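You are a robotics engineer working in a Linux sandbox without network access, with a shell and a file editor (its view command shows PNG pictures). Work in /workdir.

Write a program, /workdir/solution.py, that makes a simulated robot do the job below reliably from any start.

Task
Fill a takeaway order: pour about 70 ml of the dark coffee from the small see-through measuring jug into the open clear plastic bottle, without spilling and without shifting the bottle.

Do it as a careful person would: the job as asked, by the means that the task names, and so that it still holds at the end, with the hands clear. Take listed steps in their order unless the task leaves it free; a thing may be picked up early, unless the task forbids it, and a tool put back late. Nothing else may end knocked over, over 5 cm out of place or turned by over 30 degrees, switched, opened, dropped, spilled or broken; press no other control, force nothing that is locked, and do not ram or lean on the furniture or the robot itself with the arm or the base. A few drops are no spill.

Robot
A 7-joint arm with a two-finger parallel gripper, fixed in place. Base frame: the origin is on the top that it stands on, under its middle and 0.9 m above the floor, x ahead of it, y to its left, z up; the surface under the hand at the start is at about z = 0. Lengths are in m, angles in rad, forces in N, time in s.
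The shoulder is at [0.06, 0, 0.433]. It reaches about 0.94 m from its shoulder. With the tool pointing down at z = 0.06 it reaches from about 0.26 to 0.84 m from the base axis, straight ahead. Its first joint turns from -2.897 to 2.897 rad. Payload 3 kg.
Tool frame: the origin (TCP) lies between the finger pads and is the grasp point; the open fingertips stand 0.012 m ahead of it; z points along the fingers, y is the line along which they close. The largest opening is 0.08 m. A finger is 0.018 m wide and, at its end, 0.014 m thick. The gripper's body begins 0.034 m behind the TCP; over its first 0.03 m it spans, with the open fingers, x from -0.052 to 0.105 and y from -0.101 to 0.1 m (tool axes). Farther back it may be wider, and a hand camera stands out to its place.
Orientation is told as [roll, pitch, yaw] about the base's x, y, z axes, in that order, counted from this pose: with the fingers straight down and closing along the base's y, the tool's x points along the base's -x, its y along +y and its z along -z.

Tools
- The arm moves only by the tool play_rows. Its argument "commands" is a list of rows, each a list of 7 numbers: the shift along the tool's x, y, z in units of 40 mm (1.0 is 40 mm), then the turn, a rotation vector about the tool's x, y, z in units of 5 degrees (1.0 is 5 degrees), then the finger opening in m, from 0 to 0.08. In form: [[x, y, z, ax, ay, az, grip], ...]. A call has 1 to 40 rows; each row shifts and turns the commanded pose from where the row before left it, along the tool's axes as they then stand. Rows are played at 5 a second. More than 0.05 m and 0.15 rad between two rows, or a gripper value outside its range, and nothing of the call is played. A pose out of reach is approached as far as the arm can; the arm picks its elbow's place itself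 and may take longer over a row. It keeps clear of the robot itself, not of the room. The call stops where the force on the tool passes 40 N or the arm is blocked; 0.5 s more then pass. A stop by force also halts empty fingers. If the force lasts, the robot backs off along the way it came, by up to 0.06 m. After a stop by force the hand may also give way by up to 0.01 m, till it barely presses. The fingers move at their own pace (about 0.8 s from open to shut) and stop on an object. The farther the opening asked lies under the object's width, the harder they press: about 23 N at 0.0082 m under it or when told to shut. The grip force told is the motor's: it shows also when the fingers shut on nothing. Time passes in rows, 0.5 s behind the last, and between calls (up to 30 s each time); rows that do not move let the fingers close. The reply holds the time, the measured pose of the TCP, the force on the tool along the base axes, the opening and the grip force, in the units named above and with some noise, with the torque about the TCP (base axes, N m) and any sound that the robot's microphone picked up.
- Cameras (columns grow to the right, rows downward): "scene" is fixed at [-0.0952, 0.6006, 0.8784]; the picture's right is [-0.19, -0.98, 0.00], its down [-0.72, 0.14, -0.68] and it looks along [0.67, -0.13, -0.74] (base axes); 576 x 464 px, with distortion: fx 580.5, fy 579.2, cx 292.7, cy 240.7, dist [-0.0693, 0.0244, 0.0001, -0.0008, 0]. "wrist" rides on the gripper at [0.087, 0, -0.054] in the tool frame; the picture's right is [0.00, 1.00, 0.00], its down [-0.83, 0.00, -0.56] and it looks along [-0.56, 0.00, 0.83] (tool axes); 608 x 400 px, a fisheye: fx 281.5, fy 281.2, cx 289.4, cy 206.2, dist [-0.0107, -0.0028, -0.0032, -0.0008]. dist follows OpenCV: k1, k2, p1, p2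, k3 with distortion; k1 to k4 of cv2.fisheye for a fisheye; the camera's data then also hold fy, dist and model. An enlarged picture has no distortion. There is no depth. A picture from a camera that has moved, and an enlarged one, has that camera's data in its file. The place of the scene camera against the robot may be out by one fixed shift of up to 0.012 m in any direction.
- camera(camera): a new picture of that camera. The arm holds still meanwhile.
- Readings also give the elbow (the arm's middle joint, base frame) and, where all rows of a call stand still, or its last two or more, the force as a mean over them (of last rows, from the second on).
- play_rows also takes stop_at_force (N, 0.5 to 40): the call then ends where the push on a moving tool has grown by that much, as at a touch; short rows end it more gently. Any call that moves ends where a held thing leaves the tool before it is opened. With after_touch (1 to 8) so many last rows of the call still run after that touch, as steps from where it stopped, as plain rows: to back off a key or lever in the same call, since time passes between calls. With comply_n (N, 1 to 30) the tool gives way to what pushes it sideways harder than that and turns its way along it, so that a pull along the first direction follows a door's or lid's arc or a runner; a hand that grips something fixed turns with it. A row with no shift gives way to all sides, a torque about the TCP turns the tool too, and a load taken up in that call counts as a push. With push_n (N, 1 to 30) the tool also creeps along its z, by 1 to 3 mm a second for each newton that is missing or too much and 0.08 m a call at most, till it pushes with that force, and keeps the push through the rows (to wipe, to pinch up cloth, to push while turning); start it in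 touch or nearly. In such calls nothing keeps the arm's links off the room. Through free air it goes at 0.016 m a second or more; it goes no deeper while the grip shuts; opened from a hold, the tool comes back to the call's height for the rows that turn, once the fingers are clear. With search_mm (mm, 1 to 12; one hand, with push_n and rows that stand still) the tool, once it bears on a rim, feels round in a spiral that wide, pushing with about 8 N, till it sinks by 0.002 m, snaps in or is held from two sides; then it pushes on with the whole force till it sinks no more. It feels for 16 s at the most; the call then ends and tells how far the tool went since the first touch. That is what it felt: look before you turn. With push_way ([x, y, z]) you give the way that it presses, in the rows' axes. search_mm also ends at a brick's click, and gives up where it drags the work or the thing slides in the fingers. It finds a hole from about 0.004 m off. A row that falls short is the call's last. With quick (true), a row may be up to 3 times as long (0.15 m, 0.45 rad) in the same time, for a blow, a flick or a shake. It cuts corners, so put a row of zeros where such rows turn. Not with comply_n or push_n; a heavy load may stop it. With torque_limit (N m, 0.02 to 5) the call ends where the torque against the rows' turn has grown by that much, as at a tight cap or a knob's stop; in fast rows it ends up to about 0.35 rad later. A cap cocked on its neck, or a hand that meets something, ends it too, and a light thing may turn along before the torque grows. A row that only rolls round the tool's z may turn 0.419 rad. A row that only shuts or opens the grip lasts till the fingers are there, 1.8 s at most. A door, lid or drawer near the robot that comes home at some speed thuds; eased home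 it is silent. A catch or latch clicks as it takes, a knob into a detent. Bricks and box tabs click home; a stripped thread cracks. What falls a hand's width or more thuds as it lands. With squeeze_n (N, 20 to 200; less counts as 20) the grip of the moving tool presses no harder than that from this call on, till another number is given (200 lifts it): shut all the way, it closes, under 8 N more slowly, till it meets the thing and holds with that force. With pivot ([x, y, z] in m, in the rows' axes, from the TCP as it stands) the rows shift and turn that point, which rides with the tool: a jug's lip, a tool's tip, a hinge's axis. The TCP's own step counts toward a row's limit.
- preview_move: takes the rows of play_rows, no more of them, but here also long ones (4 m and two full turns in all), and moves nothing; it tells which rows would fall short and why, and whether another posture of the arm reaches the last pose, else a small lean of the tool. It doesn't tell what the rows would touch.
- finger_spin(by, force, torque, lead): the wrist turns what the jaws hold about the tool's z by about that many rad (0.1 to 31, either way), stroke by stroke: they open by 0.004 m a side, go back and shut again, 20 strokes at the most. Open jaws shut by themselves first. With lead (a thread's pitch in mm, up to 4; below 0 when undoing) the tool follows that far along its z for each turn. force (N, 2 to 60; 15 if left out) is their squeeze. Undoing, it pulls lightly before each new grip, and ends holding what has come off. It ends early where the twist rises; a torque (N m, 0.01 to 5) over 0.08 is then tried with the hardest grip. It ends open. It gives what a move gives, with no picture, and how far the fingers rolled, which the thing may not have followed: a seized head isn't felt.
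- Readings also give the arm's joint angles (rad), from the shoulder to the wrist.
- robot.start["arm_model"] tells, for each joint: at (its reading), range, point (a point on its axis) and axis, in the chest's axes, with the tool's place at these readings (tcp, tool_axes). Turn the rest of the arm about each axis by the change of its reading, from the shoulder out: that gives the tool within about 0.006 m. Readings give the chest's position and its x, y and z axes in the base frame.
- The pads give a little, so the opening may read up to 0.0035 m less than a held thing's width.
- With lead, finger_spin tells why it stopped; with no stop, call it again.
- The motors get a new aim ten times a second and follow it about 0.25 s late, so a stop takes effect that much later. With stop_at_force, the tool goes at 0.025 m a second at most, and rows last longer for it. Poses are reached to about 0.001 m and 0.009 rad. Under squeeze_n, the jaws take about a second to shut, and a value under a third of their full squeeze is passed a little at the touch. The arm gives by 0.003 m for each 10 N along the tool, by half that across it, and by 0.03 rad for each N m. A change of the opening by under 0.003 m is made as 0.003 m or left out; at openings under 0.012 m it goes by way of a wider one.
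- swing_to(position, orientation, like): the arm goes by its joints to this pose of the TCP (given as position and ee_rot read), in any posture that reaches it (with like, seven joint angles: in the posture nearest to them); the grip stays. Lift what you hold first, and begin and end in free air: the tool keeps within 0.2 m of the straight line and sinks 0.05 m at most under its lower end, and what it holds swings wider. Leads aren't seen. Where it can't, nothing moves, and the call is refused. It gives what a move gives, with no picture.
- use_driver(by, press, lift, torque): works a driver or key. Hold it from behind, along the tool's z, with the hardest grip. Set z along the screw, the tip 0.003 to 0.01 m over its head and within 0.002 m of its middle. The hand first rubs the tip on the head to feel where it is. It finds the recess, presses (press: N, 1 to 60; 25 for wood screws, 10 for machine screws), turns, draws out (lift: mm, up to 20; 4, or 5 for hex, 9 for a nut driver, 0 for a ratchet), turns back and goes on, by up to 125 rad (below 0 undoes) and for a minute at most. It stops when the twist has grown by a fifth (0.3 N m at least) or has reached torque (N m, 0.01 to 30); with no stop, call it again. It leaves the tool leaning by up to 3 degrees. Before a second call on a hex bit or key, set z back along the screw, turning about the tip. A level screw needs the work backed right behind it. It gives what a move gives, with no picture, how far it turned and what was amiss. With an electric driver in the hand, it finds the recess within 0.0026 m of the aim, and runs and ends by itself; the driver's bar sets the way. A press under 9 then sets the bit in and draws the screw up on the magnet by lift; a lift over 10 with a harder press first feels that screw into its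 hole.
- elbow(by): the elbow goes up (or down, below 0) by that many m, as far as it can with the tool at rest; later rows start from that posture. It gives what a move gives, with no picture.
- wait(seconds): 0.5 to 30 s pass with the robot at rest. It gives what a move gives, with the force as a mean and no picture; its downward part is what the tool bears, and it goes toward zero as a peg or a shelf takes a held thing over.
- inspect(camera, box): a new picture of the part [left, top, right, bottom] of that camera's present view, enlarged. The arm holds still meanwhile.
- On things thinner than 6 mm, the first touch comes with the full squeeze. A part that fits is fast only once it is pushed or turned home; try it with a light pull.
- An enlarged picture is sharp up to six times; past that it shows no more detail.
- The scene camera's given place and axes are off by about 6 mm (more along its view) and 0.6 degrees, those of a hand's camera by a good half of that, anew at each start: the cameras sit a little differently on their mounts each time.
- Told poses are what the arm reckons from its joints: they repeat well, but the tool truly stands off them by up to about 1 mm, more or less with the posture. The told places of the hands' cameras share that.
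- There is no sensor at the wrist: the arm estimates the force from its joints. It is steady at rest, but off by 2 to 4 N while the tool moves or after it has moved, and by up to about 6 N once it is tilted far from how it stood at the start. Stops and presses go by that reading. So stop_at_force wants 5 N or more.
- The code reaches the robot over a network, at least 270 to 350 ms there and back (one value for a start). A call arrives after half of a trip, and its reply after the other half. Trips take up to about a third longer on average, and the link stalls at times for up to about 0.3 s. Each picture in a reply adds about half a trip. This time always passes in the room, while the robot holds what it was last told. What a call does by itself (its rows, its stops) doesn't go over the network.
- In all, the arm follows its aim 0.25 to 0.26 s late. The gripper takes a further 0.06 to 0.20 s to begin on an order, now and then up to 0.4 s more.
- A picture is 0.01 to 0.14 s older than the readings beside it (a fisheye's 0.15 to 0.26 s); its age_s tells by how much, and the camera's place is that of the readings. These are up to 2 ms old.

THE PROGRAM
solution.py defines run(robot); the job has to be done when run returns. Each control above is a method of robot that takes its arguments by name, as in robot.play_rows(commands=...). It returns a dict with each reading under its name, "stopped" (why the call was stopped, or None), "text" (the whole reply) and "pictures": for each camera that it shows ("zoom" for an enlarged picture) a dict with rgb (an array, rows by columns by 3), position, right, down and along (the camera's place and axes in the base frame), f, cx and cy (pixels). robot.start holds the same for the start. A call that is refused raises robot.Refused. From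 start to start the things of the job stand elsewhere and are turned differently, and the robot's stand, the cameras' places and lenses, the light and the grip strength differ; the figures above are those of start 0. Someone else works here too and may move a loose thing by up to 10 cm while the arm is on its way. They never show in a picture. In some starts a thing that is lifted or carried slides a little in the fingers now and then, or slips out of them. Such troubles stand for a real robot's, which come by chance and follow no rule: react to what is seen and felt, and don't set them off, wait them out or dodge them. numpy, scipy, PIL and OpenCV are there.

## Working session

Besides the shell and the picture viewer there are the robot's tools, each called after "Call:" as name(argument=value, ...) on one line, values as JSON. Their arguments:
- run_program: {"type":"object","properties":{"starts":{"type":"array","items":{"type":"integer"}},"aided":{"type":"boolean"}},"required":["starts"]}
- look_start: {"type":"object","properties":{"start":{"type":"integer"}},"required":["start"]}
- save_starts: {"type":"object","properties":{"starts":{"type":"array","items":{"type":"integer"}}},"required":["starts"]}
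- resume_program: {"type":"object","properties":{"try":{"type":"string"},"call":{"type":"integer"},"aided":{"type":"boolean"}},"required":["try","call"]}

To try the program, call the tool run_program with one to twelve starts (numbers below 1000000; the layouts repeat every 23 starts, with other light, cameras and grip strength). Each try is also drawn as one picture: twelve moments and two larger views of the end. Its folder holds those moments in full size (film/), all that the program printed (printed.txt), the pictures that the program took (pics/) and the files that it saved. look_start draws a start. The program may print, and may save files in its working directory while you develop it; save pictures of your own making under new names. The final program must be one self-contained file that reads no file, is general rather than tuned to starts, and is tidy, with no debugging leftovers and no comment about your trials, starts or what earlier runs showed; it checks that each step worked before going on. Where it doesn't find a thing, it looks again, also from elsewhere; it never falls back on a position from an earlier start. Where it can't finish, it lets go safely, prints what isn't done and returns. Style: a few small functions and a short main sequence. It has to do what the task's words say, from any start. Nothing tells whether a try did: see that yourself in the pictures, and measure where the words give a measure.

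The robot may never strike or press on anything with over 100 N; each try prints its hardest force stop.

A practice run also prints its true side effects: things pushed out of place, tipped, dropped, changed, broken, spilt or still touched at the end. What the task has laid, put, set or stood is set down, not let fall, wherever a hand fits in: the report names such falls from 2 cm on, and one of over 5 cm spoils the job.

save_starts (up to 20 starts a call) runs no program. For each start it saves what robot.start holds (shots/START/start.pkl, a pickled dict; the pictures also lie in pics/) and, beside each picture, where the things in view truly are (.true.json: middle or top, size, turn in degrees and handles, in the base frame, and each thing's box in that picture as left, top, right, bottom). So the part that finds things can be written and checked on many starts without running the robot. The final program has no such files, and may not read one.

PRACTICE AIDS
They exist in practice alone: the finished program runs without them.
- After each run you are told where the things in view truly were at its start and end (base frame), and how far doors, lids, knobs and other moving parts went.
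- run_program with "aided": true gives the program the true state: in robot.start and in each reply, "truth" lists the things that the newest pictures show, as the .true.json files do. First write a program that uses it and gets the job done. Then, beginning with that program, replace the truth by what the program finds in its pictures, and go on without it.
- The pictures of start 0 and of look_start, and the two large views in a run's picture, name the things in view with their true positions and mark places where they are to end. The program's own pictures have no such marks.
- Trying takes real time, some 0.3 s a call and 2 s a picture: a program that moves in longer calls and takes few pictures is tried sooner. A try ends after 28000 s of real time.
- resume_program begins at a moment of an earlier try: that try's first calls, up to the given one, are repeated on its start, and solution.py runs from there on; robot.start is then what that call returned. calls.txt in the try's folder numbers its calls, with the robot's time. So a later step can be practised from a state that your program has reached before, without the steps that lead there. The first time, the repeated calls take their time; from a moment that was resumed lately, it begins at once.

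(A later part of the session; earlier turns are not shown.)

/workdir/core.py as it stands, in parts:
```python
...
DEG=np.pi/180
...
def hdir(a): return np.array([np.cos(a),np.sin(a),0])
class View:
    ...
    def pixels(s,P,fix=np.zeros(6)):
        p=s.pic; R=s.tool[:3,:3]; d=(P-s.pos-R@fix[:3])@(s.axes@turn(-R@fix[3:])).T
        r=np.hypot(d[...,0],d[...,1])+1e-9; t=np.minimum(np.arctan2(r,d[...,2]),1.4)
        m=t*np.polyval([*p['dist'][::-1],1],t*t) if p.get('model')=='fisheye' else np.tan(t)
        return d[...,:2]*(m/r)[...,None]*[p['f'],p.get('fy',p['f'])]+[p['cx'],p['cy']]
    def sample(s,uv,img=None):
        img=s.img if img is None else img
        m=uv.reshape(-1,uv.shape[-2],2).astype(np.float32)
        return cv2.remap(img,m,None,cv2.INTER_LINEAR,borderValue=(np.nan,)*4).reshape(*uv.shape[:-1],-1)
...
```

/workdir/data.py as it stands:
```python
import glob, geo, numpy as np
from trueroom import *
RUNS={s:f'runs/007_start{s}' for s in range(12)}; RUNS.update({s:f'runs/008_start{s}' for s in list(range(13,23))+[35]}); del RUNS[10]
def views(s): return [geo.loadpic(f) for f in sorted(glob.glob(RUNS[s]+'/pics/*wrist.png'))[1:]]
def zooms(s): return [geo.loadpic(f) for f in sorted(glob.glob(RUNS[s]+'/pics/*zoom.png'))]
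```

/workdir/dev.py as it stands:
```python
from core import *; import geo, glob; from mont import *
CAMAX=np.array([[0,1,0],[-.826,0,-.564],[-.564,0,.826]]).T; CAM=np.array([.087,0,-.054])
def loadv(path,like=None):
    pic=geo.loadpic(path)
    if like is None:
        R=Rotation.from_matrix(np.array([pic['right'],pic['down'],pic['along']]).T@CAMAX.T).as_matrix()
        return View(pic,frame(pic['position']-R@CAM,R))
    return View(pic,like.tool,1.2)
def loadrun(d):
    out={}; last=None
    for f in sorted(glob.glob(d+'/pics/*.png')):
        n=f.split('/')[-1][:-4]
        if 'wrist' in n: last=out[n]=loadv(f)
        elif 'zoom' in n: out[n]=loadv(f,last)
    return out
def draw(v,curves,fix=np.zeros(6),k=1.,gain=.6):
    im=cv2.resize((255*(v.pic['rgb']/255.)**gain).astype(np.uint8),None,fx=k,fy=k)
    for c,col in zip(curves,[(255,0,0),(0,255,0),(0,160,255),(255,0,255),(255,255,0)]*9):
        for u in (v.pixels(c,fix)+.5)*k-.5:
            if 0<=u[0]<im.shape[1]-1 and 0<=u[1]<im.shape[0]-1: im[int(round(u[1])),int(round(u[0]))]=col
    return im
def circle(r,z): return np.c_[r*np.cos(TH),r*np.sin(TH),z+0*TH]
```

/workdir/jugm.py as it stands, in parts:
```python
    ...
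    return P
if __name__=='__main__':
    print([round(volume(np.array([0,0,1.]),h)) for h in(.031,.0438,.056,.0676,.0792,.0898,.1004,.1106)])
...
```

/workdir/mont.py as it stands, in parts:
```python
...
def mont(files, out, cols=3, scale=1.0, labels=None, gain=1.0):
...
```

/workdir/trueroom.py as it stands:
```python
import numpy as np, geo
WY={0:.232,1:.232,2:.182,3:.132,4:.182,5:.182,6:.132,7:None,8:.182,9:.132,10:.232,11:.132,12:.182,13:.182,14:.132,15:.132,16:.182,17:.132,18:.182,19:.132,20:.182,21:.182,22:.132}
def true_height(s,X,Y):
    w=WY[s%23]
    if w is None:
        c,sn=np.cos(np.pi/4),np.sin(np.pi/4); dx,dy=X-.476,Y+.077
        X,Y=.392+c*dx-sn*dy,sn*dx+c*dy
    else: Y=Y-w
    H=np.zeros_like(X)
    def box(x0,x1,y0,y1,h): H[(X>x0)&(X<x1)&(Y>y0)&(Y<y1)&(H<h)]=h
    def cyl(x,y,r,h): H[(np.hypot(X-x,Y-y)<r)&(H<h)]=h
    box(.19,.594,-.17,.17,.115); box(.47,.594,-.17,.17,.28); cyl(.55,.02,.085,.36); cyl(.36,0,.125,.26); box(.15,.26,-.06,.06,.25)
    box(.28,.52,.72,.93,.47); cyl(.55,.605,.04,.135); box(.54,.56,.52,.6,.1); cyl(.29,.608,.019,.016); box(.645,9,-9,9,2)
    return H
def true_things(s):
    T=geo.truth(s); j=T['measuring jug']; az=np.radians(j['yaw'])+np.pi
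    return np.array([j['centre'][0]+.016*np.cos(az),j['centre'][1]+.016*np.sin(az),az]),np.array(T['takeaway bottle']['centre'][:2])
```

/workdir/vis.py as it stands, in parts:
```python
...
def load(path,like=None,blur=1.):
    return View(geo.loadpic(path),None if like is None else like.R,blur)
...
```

View /workdir/viz/a.png

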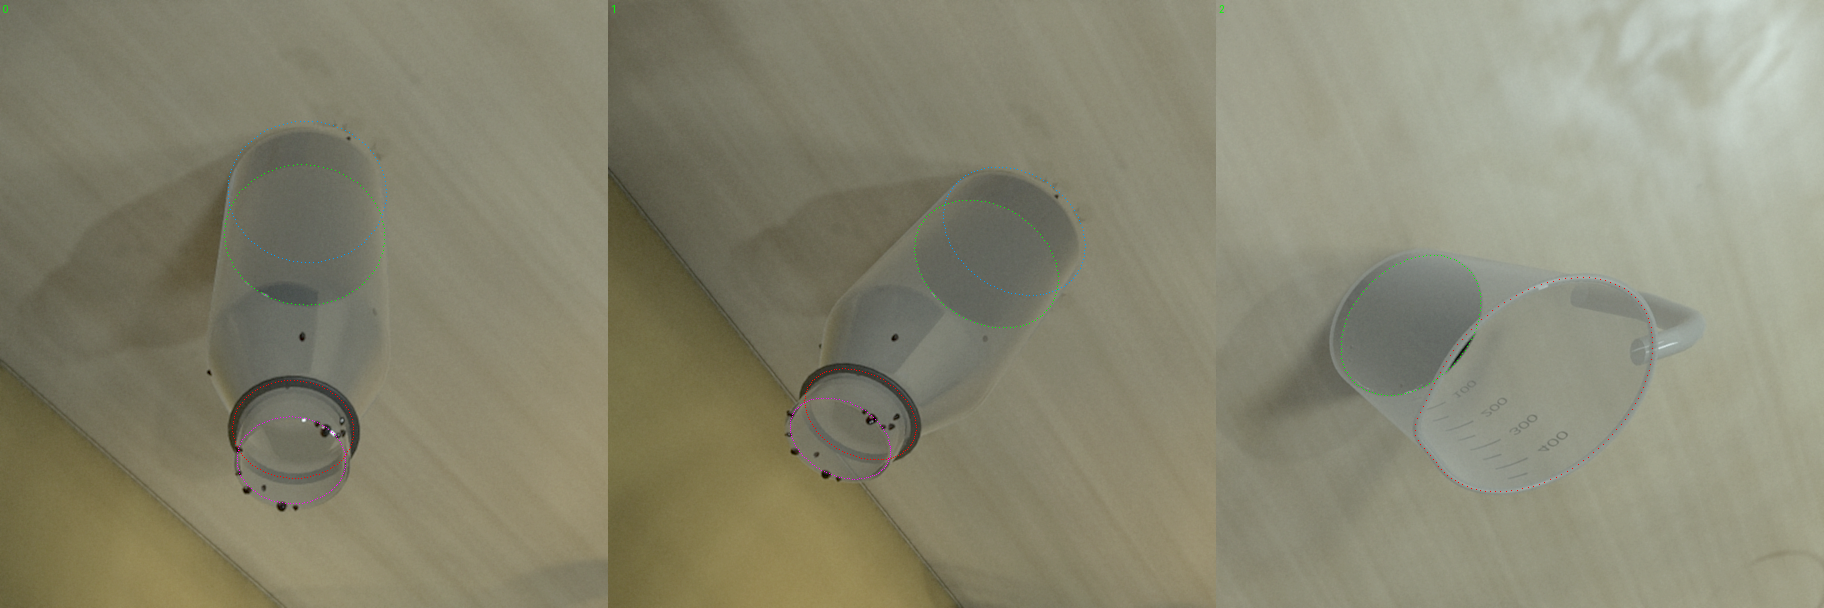

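```bash
cd /workdir && cat > det.py <<'EOF'
from dev import *
from trueroom import true_things
import data
def survey(s):
    V=loadrun(data.RUNS[s]); return [v for k,v in V.items() if 'wrist' in k][1:],[v for k,v in V.items() if 'zoom' in k]
STEP=.0025
XY=np.stack(np.meshgrid(np.arange(-.3,1.05,STEP),np.arange(-.3,1.05,STEP),indexing='ij'),-1)
def plan_view(v,z):
    uv=v.pixels(np.dstack([XY,np.full(XY.shape[:2],z)]))
    im=v.sample(uv); c=uv-[v.pic['cx'],v.pic['cy']]
    im[(np.hypot(c[...,0],c[...,1])>295)|((uv[...,1]>285)&(abs(c[...,0])<200))|(uv[...,1]>345)]=np.nan
    return im
def around(im,r,n=24):
    for a in np.arange(n)*2*np.pi/n:
        yield cv2.warpAffine(im,np.float32([[1,0,-r*np.sin(a)/STEP],[0,1,-r*np.cos(a)/STEP]]),im.shape[1::-1],borderValue=np.nan)
def ring_score(v):
    g=plan_view(v,.152).mean(2)
    return np.mean([np.clip(np.minimum(i,o)-m,-.03,.12) for i,m,o in zip(around(g,.0125),around(g,.0183),around(g,.0245))],0)/.12
def jug_score(v):
    im=plan_view(v,.121); blue=im[...,2]-im[...,0]; g=im.mean(2)
    a=np.mean([np.clip(m-o,-.02,.06) for m,o in zip(around(blue,.041),around(blue,.049))],0)/.06
    b=np.mean([np.clip(abs(m-(i+o)/2),0,.04)-np.clip(abs(o-(m+p)/2),0,.04)*0 for i,m,o,p in zip(*[around(g,r) for r in(.037,.043,.049,.055)])],0)/.04
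    g=plan_view(v,.03).mean(2)
    c=np.mean([np.clip(o-m,-.05,.12) for m,o in zip(around(g,.027),around(g,.043))],0)/.12
    return np.stack([a,b,c])
def fuse(S):
    S=np.array(S); n=np.isfinite(S).sum(0)
    return np.nansum(S,0)/np.maximum(n,2.5)
def report(M,p):
    d=np.linalg.norm(XY-p[:2],axis=-1); k=np.unravel_index(np.where(d<.015,M,-9).argmax(),M.shape); o=np.unravel_index(np.where(d>.05,M,-9).argmax(),M.shape)
    return '%.2f(%2.0f)/%.2f'%(M[k],d[k]*1000,M[o])
if __name__=='__main__':
    import time
    for s in data.RUNS:
        t=time.time(); V,Z=survey(s); J,B=true_things(s)
        b=fuse([ring_score(v) for v in V]); j=fuse([jug_score(v) for v in V])
        print(s,'B',report(b,B),'J',*[report(m,J) for m in j],'a*c',report(np.sqrt(np.maximum(j[0],0)*np.maximum(j[2],0)),J),'abc',report(np.cbrt(np.maximum(j,0).prod(0)),J),round(time.time()-t))
EOF
python det.py
```

```text
0 B 0.48( 3)/0.10 J 0.64( 1)/0.61 0.85( 1)/0.85 0.46(14)/0.79 a*c 0.46( 2)/0.47 abc 0.57( 1)/0.56 2
1 B 0.72( 1)/0.16 J 0.76( 3)/0.58 0.87( 3)/0.90 0.45(15)/0.70 a*c 0.46( 2)/0.52 abc 0.57( 2)/0.56 2
2 B 0.53( 8)/0.14 J 0.84( 3)/0.61 0.82( 1)/0.93 0.47(13)/0.82 a*c 0.57( 7)/0.44 abc 0.63( 3)/0.52 2
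3 B 0.30( 4)/0.12 J 0.79( 8)/0.63 0.84( 9)/0.88 0.36(14)/0.71 a*c 0.48(12)/0.48 abc 0.57( 9)/0.49 2
4 B 0.47( 2)/0.22 J 0.76( 3)/0.56 0.74( 3)/0.88 0.63(10)/0.83 a*c 0.66( 5)/0.45 abc 0.68( 3)/0.52 2
5 B 0.40( 8)/0.21 J 0.81( 8)/0.59 0.85( 8)/0.91 0.43( 6)/0.85 a*c 0.50( 9)/0.54 abc 0.58( 9)/0.57 2
6 B 0.13( 4)/0.13 J 0.72( 2)/0.58 0.82( 4)/0.92 0.52(12)/0.75 a*c 0.58( 5)/0.46 abc 0.63( 2)/0.54 2
7 B 0.50( 6)/0.13 J 0.83( 3)/0.62 0.80( 3)/0.86 0.40(10)/0.82 a*c 0.53( 6)/0.55 abc 0.59( 6)/0.60 2
8 B 0.40( 2)/0.16 J 0.81( 3)/0.57 0.83( 2)/0.92 0.49(14)/0.77 a*c 0.58( 4)/0.48 abc 0.66( 4)/0.54 2
9 B 0.53( 3)/0.18 J 0.75( 4)/0.59 0.80( 5)/0.94 0.56(14)/0.75 a*c 0.59( 3)/0.48 abc 0.65( 3)/0.55 2
11 B 0.54( 3)/0.12 J 0.85( 7)/0.61 0.76( 6)/0.92 0.41(13)/0.82 a*c 0.48( 6)/0.43 abc 0.56( 6)/0.50 2
13 B 0.47( 5)/0.15 J 0.74( 4)/0.63 0.83( 4)/0.89 0.67( 8)/0.80 a*c 0.66( 4)/0.52 abc 0.71( 4)/0.57 2
14 B 0.33( 2)/0.17 J 0.81( 3)/0.56 0.83( 3)/0.91 0.53( 9)/0.78 a*c 0.62( 3)/0.50 abc 0.69( 3)/0.56 2
15 B 0.60( 5)/0.13 J 0.85( 7)/0.60 0.83( 9)/0.96 0.41( 9)/0.82 a*c 0.50( 2)/0.47 abc 0.57( 4)/0.59 2
16 B 0.52( 4)/0.17 J 0.78( 4)/0.60 0.83( 7)/0.91 0.31( 7)/0.82 a*c 0.41(11)/0.58 abc 0.52( 7)/0.60 2
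17 B 0.42( 2)/0.15 J 0.87( 4)/0.56 0.86( 5)/0.92 0.67(11)/0.79 a*c 0.68( 4)/0.48 abc 0.71( 2)/0.59 2
18 B 0.33( 5)/0.18 J 0.77( 4)/0.59 0.78( 2)/0.92 0.64( 2)/0.74 a*c 0.68( 4)/0.55 abc 0.71( 4)/0.62 2
19 B 0.50( 2)/0.11 J 0.80( 4)/0.52 0.92( 7)/0.93 0.80( 8)/0.78 a*c 0.75( 4)/0.49 abc 0.78( 6)/0.54 2
20 B 0.17( 2)/0.14 J 0.83( 2)/0.59 0.85( 4)/0.84 0.69(10)/0.84 a*c 0.71( 2)/0.50 abc 0.75( 2)/0.51 2
21 B 0.39( 5)/0.16 J 0.79( 3)/0.60 0.84( 2)/0.93 0.66( 5)/0.80 a*c 0.68( 0)/0.47 abc 0.72( 0)/0.53 2
22 B 0.31( 6)/0.21 J 0.82( 3)/0.57 0.85( 3)/0.91 0.78( 3)/0.75 a*c 0.77( 3)/0.53 abc 0.78( 7)/0.63 2
35 B 0.38( 6)/0.17 J 0.67( 3)/0.73 0.73( 7)/0.92 0.80( 6)/0.84 a*c 0.70( 3)/0.52 abc 0.69( 4)/0.60 2
```

```bash
cd /workdir && python -c "
from det import *
ims=[]
for s in (6,20,22):
    V,Z=survey(s)
    ims+=[V[k].pic['rgb'] for k in (0,2,4)]
mont(ims,'viz/a.png',3,gain=1.7)
"
```

```text
(no output)
```

View /workdir/viz/a.png

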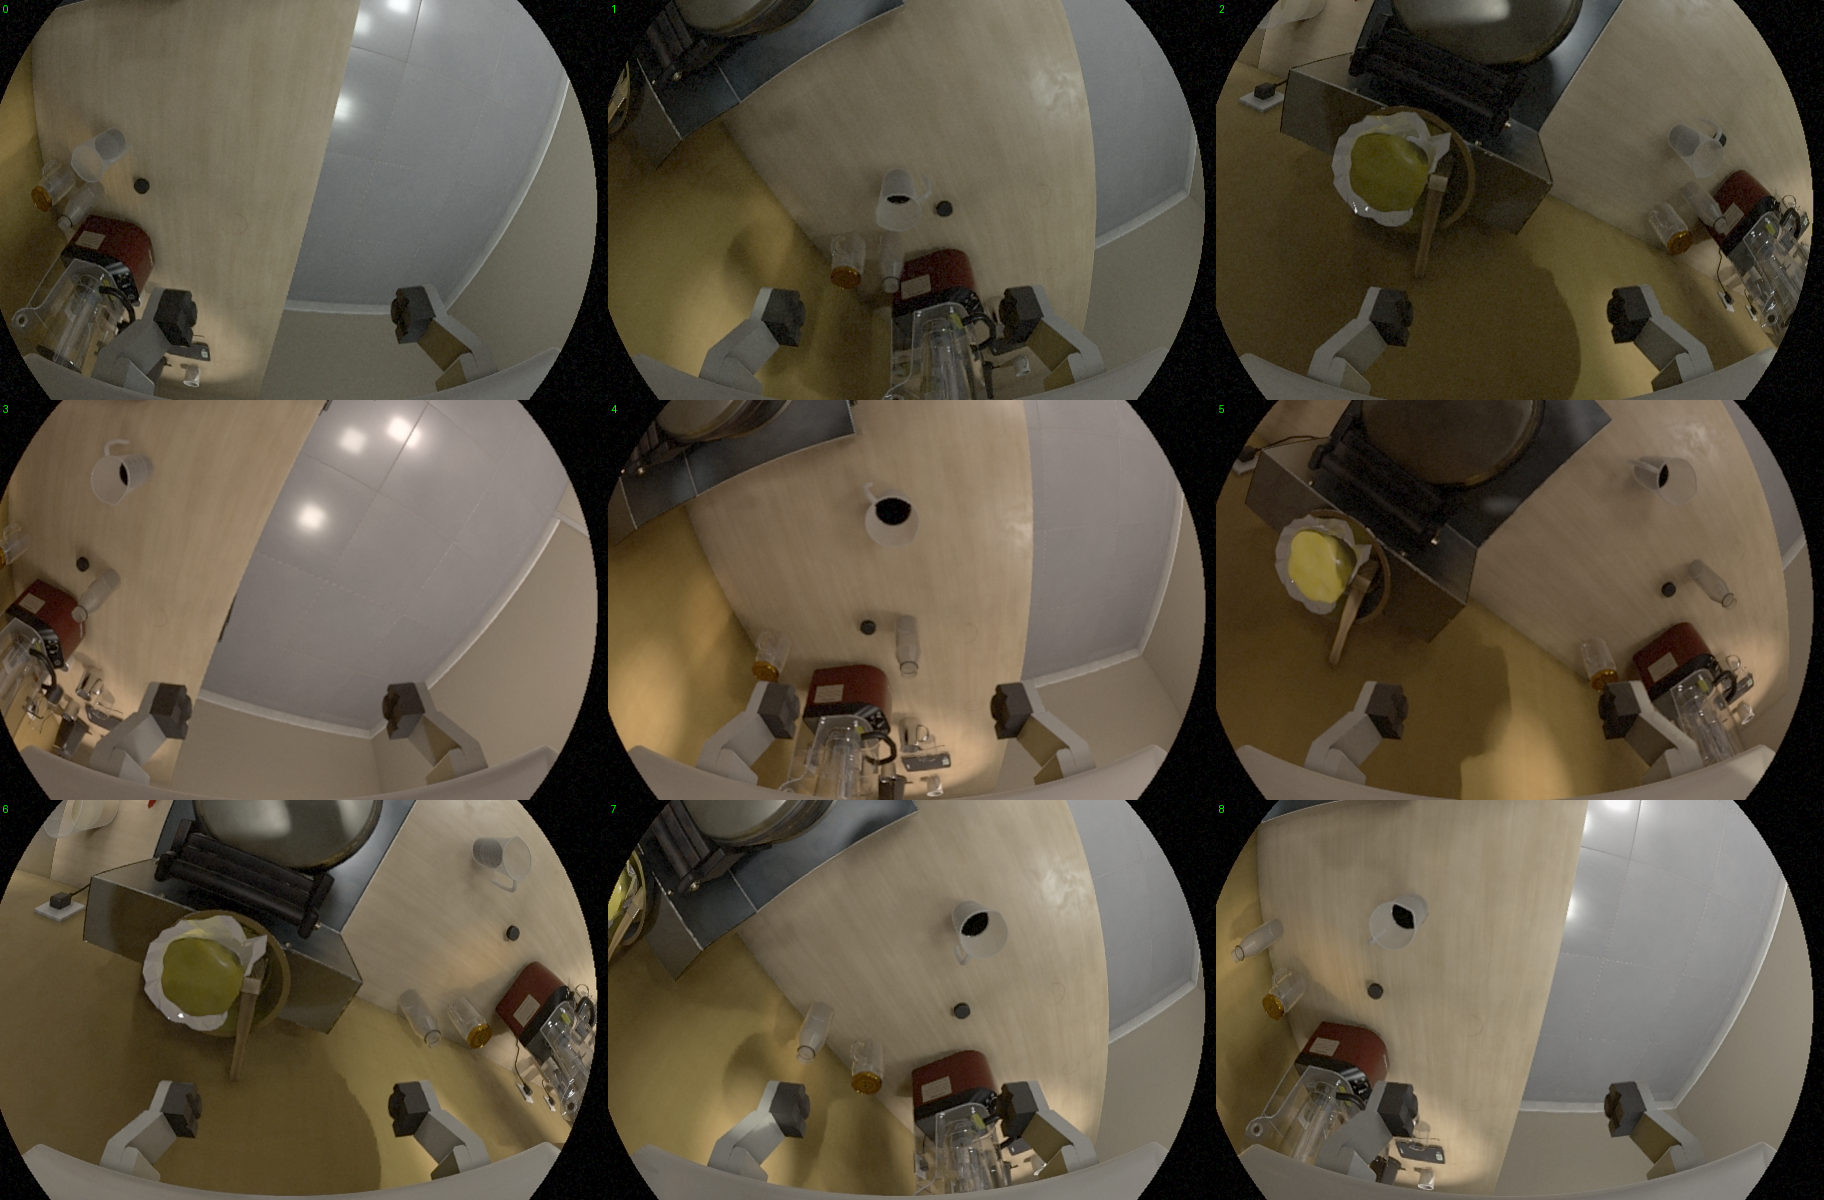

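```bash
cd /workdir && cat > det2.py <<'EOF'
from det import *
def blue(v,z): im=plan_view(v,z); return im[...,2]-im[...,0]
def grey(v,z): return plan_view(v,z).mean(2)
def ringmean(diffs,lo,hi): return np.mean([np.clip(d,lo,hi) for d in diffs],0)/hi
def step(im,r0,r1,hi,lo=None): return ringmean((a-b for a,b in zip(around(im,r0,16),around(im,r1,16))),-hi if lo is None else lo,hi)
def ridge(im,r,w,hi,lo): return ringmean((np.minimum(i,o)-m for i,m,o in zip(around(im,r-w,16),around(im,r,16),around(im,r+w,16))),lo,hi)
def feats(v):
    g=grey(v,.152); b=blue(v,.121); g3=grey(v,.03)
    return np.stack([ridge(g,.0183,.006,.1,-.03),step(g,.0115,.0183,.1),(step(blue(v,.04),.022,.038,.06)+step(blue(v,.1),.022,.038,.06))/2,
      step(b,.040,.050,.05),ridge(-b,.043,.006,.03,-.03),-step(g3,.027,.043,.12),step(blue(v,.03),.028,.046,.08)])
if __name__=='__main__':
    F={}
    for s in data.RUNS:
        V,Z=survey(s); J,B=true_things(s)
        F[s]=f=fuse([ndi.maximum_filter(np.nan_to_num(x,nan=-9),(1,2,2))+0*x for x in map(feats,V)]).astype(np.float16)
        print(s,'B',*[report(m,B) for m in f[:3]],'J',*[report(m,J) for m in f[3:]])
    pickle.dump(F,open('F.pkl','wb'))
EOF
python det2.py
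```

```text
0 B 0.57( 6)/0.15 0.73( 5)/0.73 0.80(13)/0.63 J 0.67( 1)/0.69 0.15( 2)/0.05 0.45(14)/0.81 0.81( 5)/0.82
1 B 0.78( 1)/0.22 0.82( 1)/0.73 0.73(13)/0.70 J 0.79( 3)/0.66 -0.00( 3)/0.07 0.39(15)/0.74 0.93( 3)/0.70
2 B 0.64( 8)/0.18 0.76( 8)/0.70 0.68(12)/0.67 J 0.88( 6)/0.70 0.04( 1)/0.09 0.46(14)/0.84 0.98( 5)/0.71
3 B 0.48( 5)/0.17 0.52( 5)/0.82 0.68(11)/0.59 J 0.81( 7)/0.68 -0.29(15)/0.05 0.26(14)/0.74 0.89( 8)/0.80
4 B 0.64( 2)/0.24 0.70( 2)/0.71 0.80(14)/0.63 J 0.82( 1)/0.68 -0.01( 2)/0.06 0.62( 7)/0.85 0.96( 1)/0.72
5 B 0.47( 5)/0.22 0.50( 8)/0.76 0.64( 3)/0.63 J 0.86( 9)/0.68 -0.19( 8)/0.07 0.44(14)/0.87 0.95( 8)/0.72
6 B 0.24( 4)/0.22 0.83( 4)/0.80 0.67(12)/0.61 J 0.74( 2)/0.72 0.02( 1)/0.06 0.53(15)/0.78 0.88( 7)/0.75
7 B 0.54( 6)/0.18 0.64( 6)/0.80 0.72( 7)/0.68 J 0.87( 7)/0.72 -0.15( 4)/0.03 0.41(14)/0.84 0.93( 4)/0.70
8 B 0.57( 4)/0.19 0.55( 4)/0.75 0.61( 1)/0.65 J 0.85( 4)/0.67 -0.05( 4)/0.04 0.49( 7)/0.80 0.95( 3)/0.74
9 B 0.69( 2)/0.24 0.81( 2)/0.69 0.74(14)/0.66 J 0.77( 5)/0.68 0.03( 3)/0.14 0.58(14)/0.78 0.94( 4)/0.65
11 B 0.65( 1)/0.16 0.67( 1)/0.77 0.61( 7)/0.64 J 0.89(10)/0.68 -0.30( 9)/0.08 0.38(14)/0.85 0.95( 7)/0.76
13 B 0.61( 7)/0.21 0.68( 5)/0.70 0.78(14)/0.62 J 0.78( 1)/0.76 -0.01( 4)/0.06 0.70(10)/0.83 0.85( 7)/0.74
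14 B 0.45( 2)/0.18 0.85( 1)/0.71 0.72( 6)/0.62 J 0.84( 3)/0.62 -0.01( 3)/0.07 0.53(12)/0.82 0.93( 5)/0.60
15 B 0.66( 5)/0.20 0.61( 5)/0.79 0.47( 7)/0.66 J 0.88( 5)/0.66 -0.23( 7)/0.08 0.37(11)/0.85 0.95( 4)/0.79
16 B 0.72( 6)/0.23 0.71( 4)/0.75 0.68( 3)/0.60 J 0.87( 6)/0.71 -0.18( 6)/0.16 0.28(15)/0.84 0.93( 3)/0.67
17 B 0.59( 1)/0.18 0.56( 1)/0.68 0.72( 8)/0.80 J 0.92( 4)/0.71 -0.18( 2)/0.06 0.65(11)/0.82 0.99( 4)/0.63
18 B 0.46( 7)/0.27 0.49( 5)/0.73 0.73( 3)/0.63 J 0.83( 9)/0.73 -0.15(11)/0.13 0.66(11)/0.77 0.95( 4)/0.69
19 B 0.67( 5)/0.16 0.75( 5)/0.79 0.81( 5)/0.60 J 0.88( 2)/0.60 0.17( 0)/0.07 0.82( 3)/0.81 0.94( 3)/0.71
20 B 0.28( 4)/0.17 0.38( 4)/0.73 0.68( 5)/0.75 J 0.88( 2)/0.69 -0.14( 4)/0.15 0.70( 7)/0.85 0.98( 6)/0.84
21 B 0.62( 3)/0.22 0.64( 3)/0.70 0.67(13)/0.76 J 0.85( 0)/0.73 -0.15( 5)/0.09 0.64( 6)/0.83 0.97( 0)/0.77
22 B 0.45( 5)/0.24 0.57( 5)/0.77 0.85(12)/0.67 J 0.87( 4)/0.64 0.02( 4)/0.10 0.80( 6)/0.77 0.96( 4)/0.77
35 B 0.61( 8)/0.23 0.60( 8)/0.79 0.75( 6)/0.68 J 0.75( 6)/0.77 0.07( 5)/0.10 0.81( 8)/0.86 0.90( 4)/0.77
```

```bash
cd /workdir && cat > t1.py <<'EOF'
from det import *
F=pickle.load(open('F.pkl','rb'))
def marg(fn,which):
    out=[]
    for s,f in F.items():
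        f=np.maximum(f.astype(np.float32),0); J,B=true_things(s); p=(J,B)[which]; M=fn(f)
        d=np.linalg.norm(XY-p[:2],axis=-1); out.append((M[d<.015].max(),M[d>.05].max()))
    o=np.array(out); return 'true min %.2f false max %.2f ratios %s'%(o[:,0].min(),o[:,1].max(),np.sort(o[:,0]/o[:,1])[:5].round(2))
print('B ridge*body',marg(lambda f:np.sqrt(f[0]*f[2]),1))
print('B ridge*body*step',marg(lambda f:np.cbrt(f[0]*f[2]*f[1]),1))
print('B body*step',marg(lambda f:np.sqrt(f[2]*f[1]),1))
print('B ridge*body2',marg(lambda f:np.cbrt(f[0]*f[2]*f[2]),1))
print('J rim*low',marg(lambda f:np.sqrt(f[3]*f[6]),0))
print('J rim*low*dark',marg(lambda f:np.cbrt(f[3]*f[6]*np.minimum(f[5],.3)/.3),0))
EOF
python t1.py
```

```text
B ridge*body true min 0.39 false max 0.31 ratios [1.81 2.08 2.27 2.32 2.43]
B ridge*body*step true min 0.41 false max 0.31 ratios [1.72 1.8  1.82 1.93 2.06]
B body*step true min 0.48 false max 0.52 ratios [0.92 1.06 1.26 1.28 1.32]
B ridge*body2 true min 0.45 false max 0.37 ratios [1.28 1.81 1.96 1.99 2.05]
J rim*low true min 0.72 false max 0.63 ratios [1.15 1.28 1.33 1.54 1.6 ]
J rim*low*dark true min 0.71 false max 0.73 ratios [1.09 1.25 1.33 1.38 1.4 ]
```

```bash
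cd /workdir && cat > room.py <<'EOF'
from det import *
def reference(V,spots):
    P=np.concatenate([circle(r,0)+[*p[:2],0] for p in spots for r in(.08,.11)])
    return np.nanmedian(np.concatenate([v.sample(v.pixels(P)) for v in V]),0)
def features(v,ref):
    rgb=cv2.GaussianBlur(v.pic['rgb'].astype(np.float32),(0,0),1.5)
    L=np.log(rgb+3)-np.log(np.exp(ref)-9)
    g=L.mean(2); e=np.hypot(cv2.Sobel(g,-1,1,0),cv2.Sobel(g,-1,0,1))/8
    return g,L[...,1]-L[...,2],L[...,0]-L[...,1],cv2.blur(e,(5,5))
if __name__=='__main__':
    ims=[]
    for s,k in ((6,2),(22,2),(0,3)):
        V,Z=survey(s); J,B=true_things(s); ref=reference(V,(J,B)); g,y,r,e=features(V[k],ref)
        cm=lambda a,lo,hi:cv2.applyColorMap((np.clip((a-lo)/(hi-lo),0,1)*255).astype(np.uint8),cv2.COLORMAP_TURBO)[...,::-1].copy()
        ims+=[cm(g,-1.5,.5),cm(y,-.4,.6),cm(r,-.2,.3),cm(e,0,.06)]
    mont(ims,'viz/a.png',4,.78)
EOF
python room.py
```

```text
(no output)
```

View /workdir/viz/a.png

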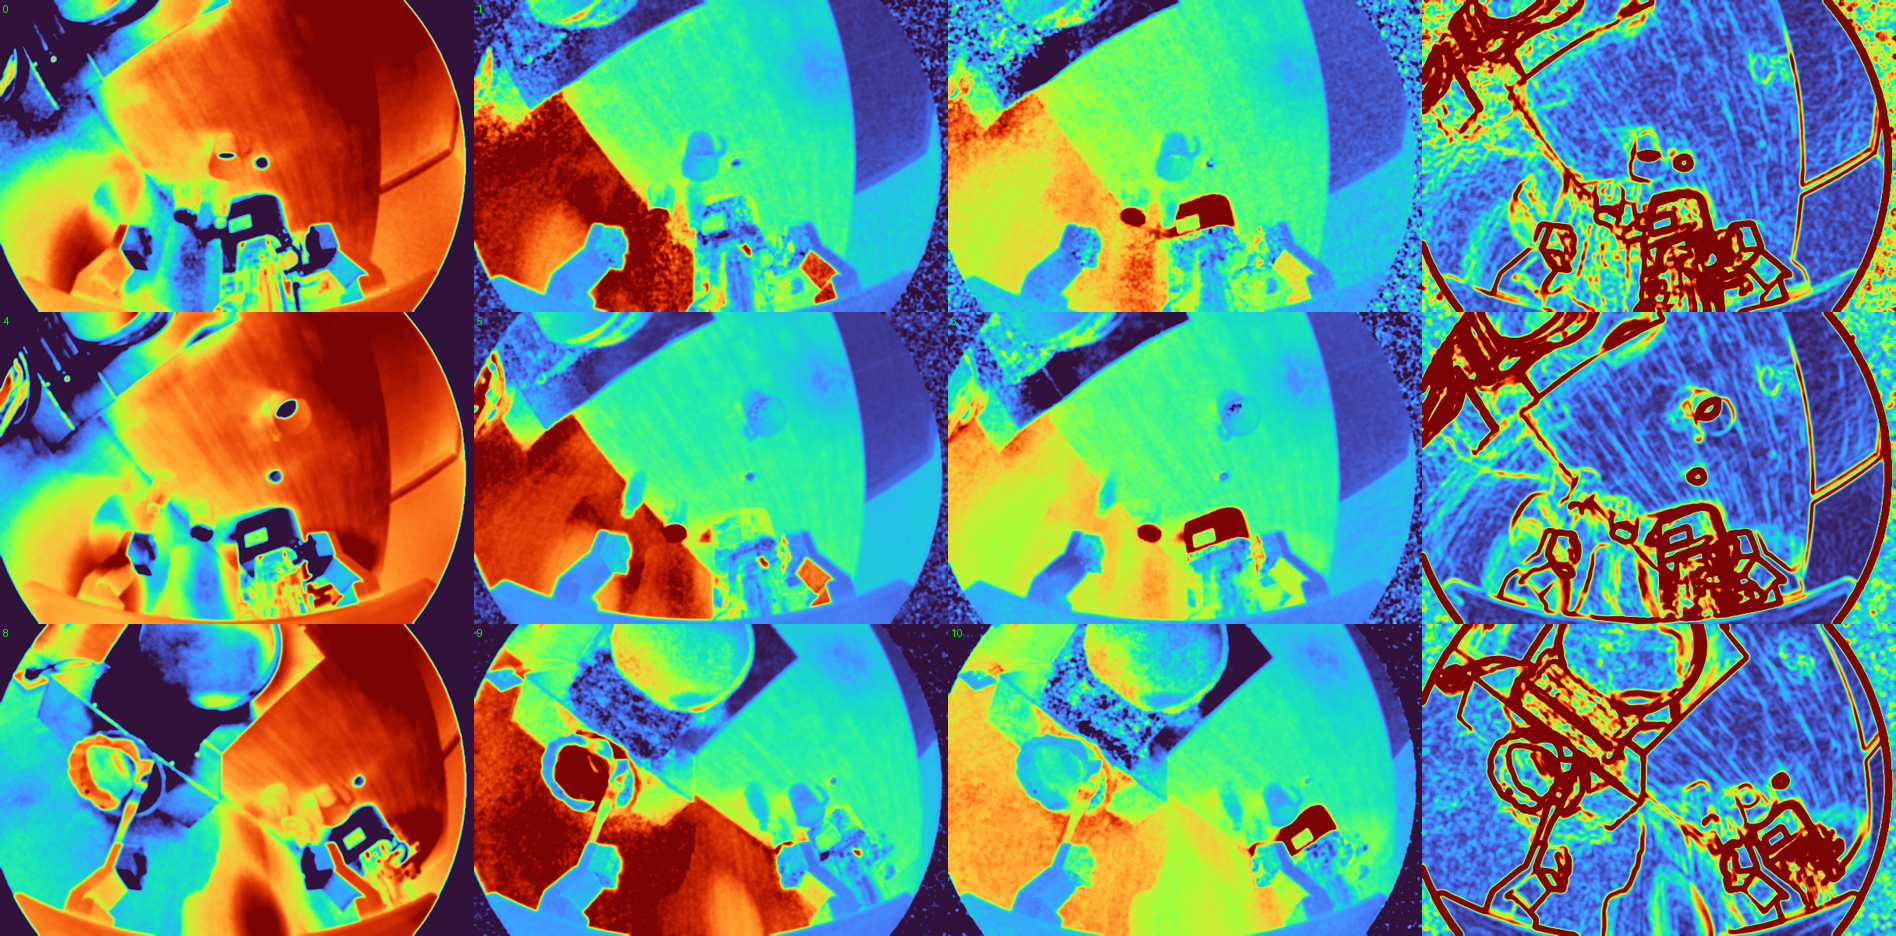

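```bash
cd /workdir && cat > room.py <<'EOF'
from det import *
from trueroom import true_height
CELL=.01
def in_sight(v,uv):
    du,dv=np.moveaxis(uv-[v.pic['cx'],v.pic['cy']],-1,0)
    return (np.hypot(du,dv)<295)&(uv[...,1]>2)&(uv[...,1]<np.where((abs(du)>55)&(abs(du)<200),283,345))
def sort_pixels(v,ref,known):
    """per pixel: open floor or counter, wall, solid"""
    L=np.log(cv2.GaussianBlur(v.pic['rgb'].astype(np.float32),(0,0),1.5)+3)-ref
    g,yellow,red=L.mean(2),L[...,1]-L[...,2],L[...,0]-L[...,1]
    busy=cv2.blur(np.hypot(cv2.Sobel(g,-1,1,0),cv2.Sobel(g,-1,0,1))/8,(5,5))>.03
    wall=(yellow>.3)&(red<.27)
    parts,_=ndi.label(~busy&(g>-.9)&(yellow<=.3))
    clear=(np.bincount(parts.ravel())>3000)[parts]&(parts>0)
    clear=ndi.binary_dilation(clear,iterations=3)&~wall
    out=np.dstack([clear,wall,~clear&~wall]).astype(np.float32)
    for P in known: cv2.fillConvexPoly(out,cv2.convexHull(v.pixels(P).astype(np.int32)),(0,0,0))
    return out
def heights(V,J,B):
    known=[np.r_[circle(.042,0),circle(.052,.125),circle(.012,.12)+[*(-.069*hdir(J[2]))],circle(.012,.03)+[*(-.069*hdir(J[2]))]]+[*J[:2],0],np.r_[circle(.036,0),circle(.036,.12),circle(.026,.17)]+[*B,0]]
    P=np.concatenate([circle(r,0)+[*p[:2],0] for p in(J,B) for r in(.08,.11)])
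    ref=np.log(np.exp(np.nanmedian(np.concatenate([v.sample(v.pixels(P)) for v in V]),0))-9)
    corner=np.r_[((J[:2]+B)/2-.6).round(2),0]
    G=corner+np.moveaxis(np.mgrid[:120,:120,:50],0,-1)*CELL
    votes=0
    for v in V:
        uv=v.pixels(G); votes=votes+np.nan_to_num(v.sample(uv,sort_pixels(v,ref,known)))*in_sight(v,uv)[...,None]
    seen=votes.sum(-1); solid=votes[...,2]>.8*seen
    for k in range(1,50): solid[...,k]=np.where(seen[...,k]>1.5,solid[...,k],solid[...,k-1])
    H=(solid*(np.arange(50)+1)).max(-1)*CELL
    xy=G[:,:,0,:2]; side=(votes[:,:,0,1]-votes[:,:,0,0])/np.maximum(seen[:,:,0],1); best=(0,)
    for a in np.arange(0,360,1.)*DEG:
        d=xy@hdir(a)[:2]; c=np.cumsum(np.histogram(d,np.arange(-2,2,.004),weights=side)[0][::-1])[::-1]
        if c.max()>best[0]: best=(c.max(),a,-2+.004*c.argmax())
    H[xy@hdir(best[1])[:2]>best[2]]=2
    return xy,H,best
if __name__=='__main__':
    import time; ims=[]; R={}
    for s in data.RUNS:
        V,Z=survey(s); J,B=true_things(s); t=time.time(); xy,H,best=heights(V,J,B); R[s]=xy,H
        T=true_height(s,xy[...,0],xy[...,1])
        print(s,round(best[1]/DEG),round(best[2],3),round(time.time()-t,1),end='; ')
        im=cv2.applyColorMap((np.clip(H/.5,0,1)*255).astype(np.uint8),cv2.COLORMAP_TURBO)[...,::-1]
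        im=cv2.resize(im,None,fx=2.5,fy=2.5,interpolation=cv2.INTER_NEAREST); Tb=cv2.resize(T,None,fx=2.5,fy=2.5,interpolation=cv2.INTER_NEAREST)
        im[(ndi.maximum_filter(Tb,2)!=ndi.minimum_filter(Tb,2))]=255
        for p,r,c in((J,.043,(0,255,0)),(B,.03,(255,0,255))): cv2.circle(im,tuple(int(a) for a in((p[:2]-xy[0,0])/CELL*2.5)[::-1]),int(r*250),c,1)
        ims.append(im[::-1,::-1].copy())
    mont(ims[:18],'viz/a.png',6,labels=list(data.RUNS)); pickle.dump(R,open('R.pkl','wb'))
EOF
python room.py
```

```text
0 1 0.656 0.7; 1 1 0.656 0.7; 2 1 0.664 0.7; 3 1 0.652 0.6; 4 359 0.632 0.7; 5 0 0.632 0.7; 6 1 0.652 0.7; 7 317 0.668 0.7; 8 0 0.64 0.7; 9 1 0.652 0.7; 11 1 0.644 0.7; 13 359 0.632 0.7; 14 0 0.64 0.7; 15 359 0.624 0.7; 16 359 0.632 0.7; 17 359 0.632 0.7; 18 359 0.632 0.7; 19 1 0.652 0.7; 20 3 0.676 0.6; 21 1 0.652 0.7; 22 359 0.632 0.7; 35 1 0.664 0.7; 
```

View /workdir/viz/a.png

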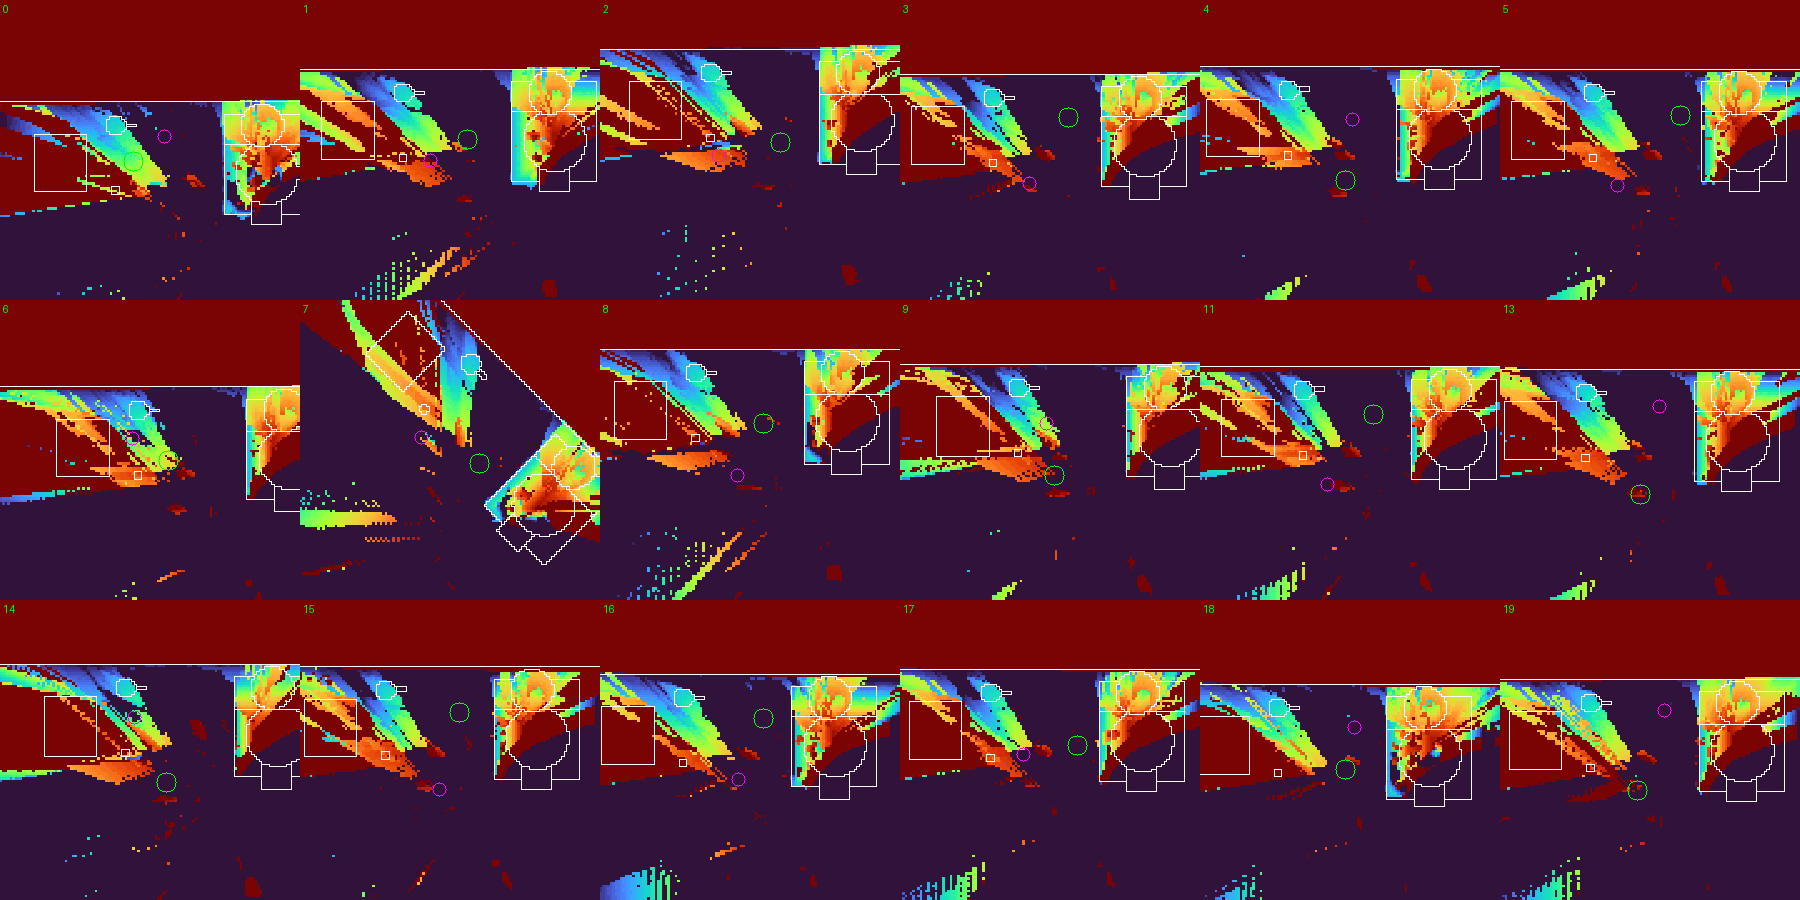

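```bash
cd /workdir && python - <<'EOF'
s=open('room.py').read()
s=s.replace("H=(solid*(np.arange(50)+1)).max(-1)*CELL","H=np.cumprod(ndi.maximum_filter1d(solid,3,axis=2),axis=2).sum(-1)*CELL")
open('room.py','w').write(s)
EOF
python room.py >/dev/null
```

```text
(no output)
```

View /workdir/viz/a.png

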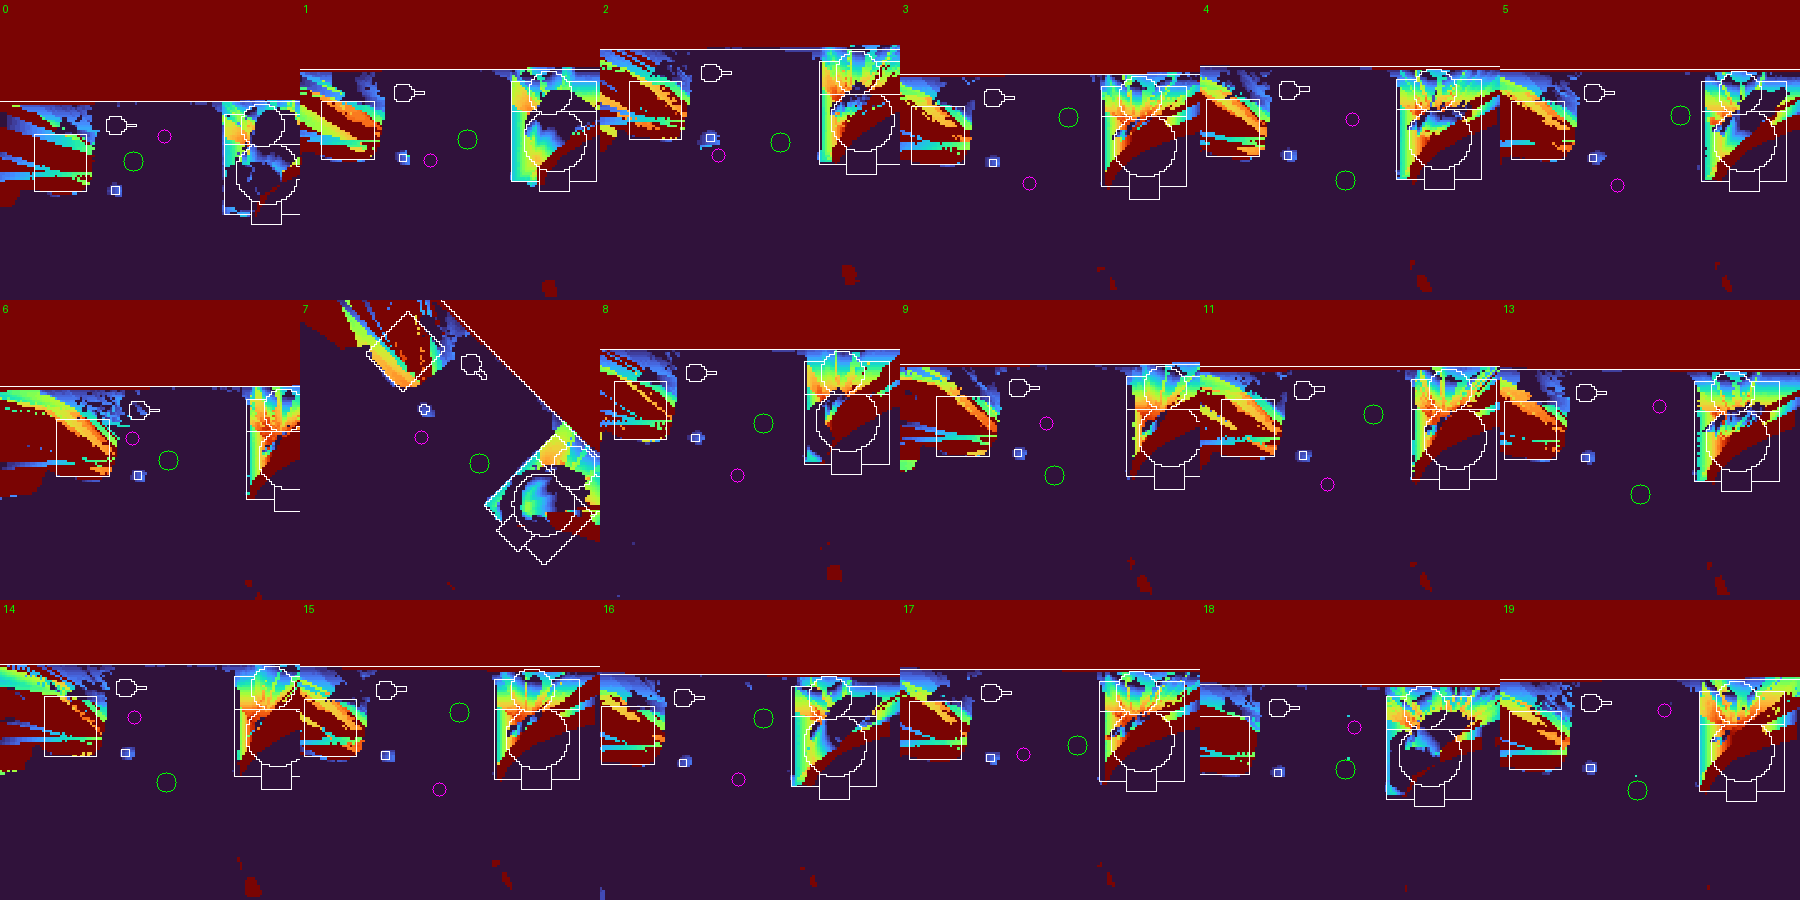

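```bash
cd /workdir && python - <<'EOF'
s=open('room.py').read()
a=s.index("    wall=(yellow"); b=s.index("def heights")
s=s[:a]+'''    wall=(yellow>.3)&(red>.04)&(red<.27)
    parts,_=ndi.label(~busy&(g>-.9)&(yellow<=.3))
    size=np.bincount(parts.ravel()); light=np.bincount(parts.ravel(),g.ravel())/size
    clear=ndi.binary_dilation(((size>3000)&(light>-.3))[parts]&(parts>0),iterations=3)&~wall
    out=np.dstack([clear,wall,~clear&~wall,red>.27]).astype(np.float32)
    for P in known: cv2.fillConvexPoly(out,cv2.convexHull(v.pixels(P).astype(np.int32)),(0,0,0,0))
    return out
'''+s[b:]
a=s.index("    seen=votes"); b=s.index("    xy=G")
s=s[:a]+'''    seen=votes[...,:3].sum(-1); solid=(votes[...,2]>.7*seen)&(seen>1.5)
    for k in range(1,42): solid[...,k]|=(seen[...,k]<=1.5)&solid[...,k-1]
    H=np.cumprod(ndi.maximum_filter1d(solid,3,axis=2),axis=2).sum(-1)*CELL
    top=(((votes[...,3]>.7*seen)&(seen>2.5))*(np.arange(50)+1)).max(-1)*CELL
    H=ndi.grey_closing(np.maximum(H,ndi.maximum_filter(top,3)),7)
'''+s[b:]
open('room.py','w').write(s)
EOF
python room.py >/dev/null
```

```text
(no output)
```

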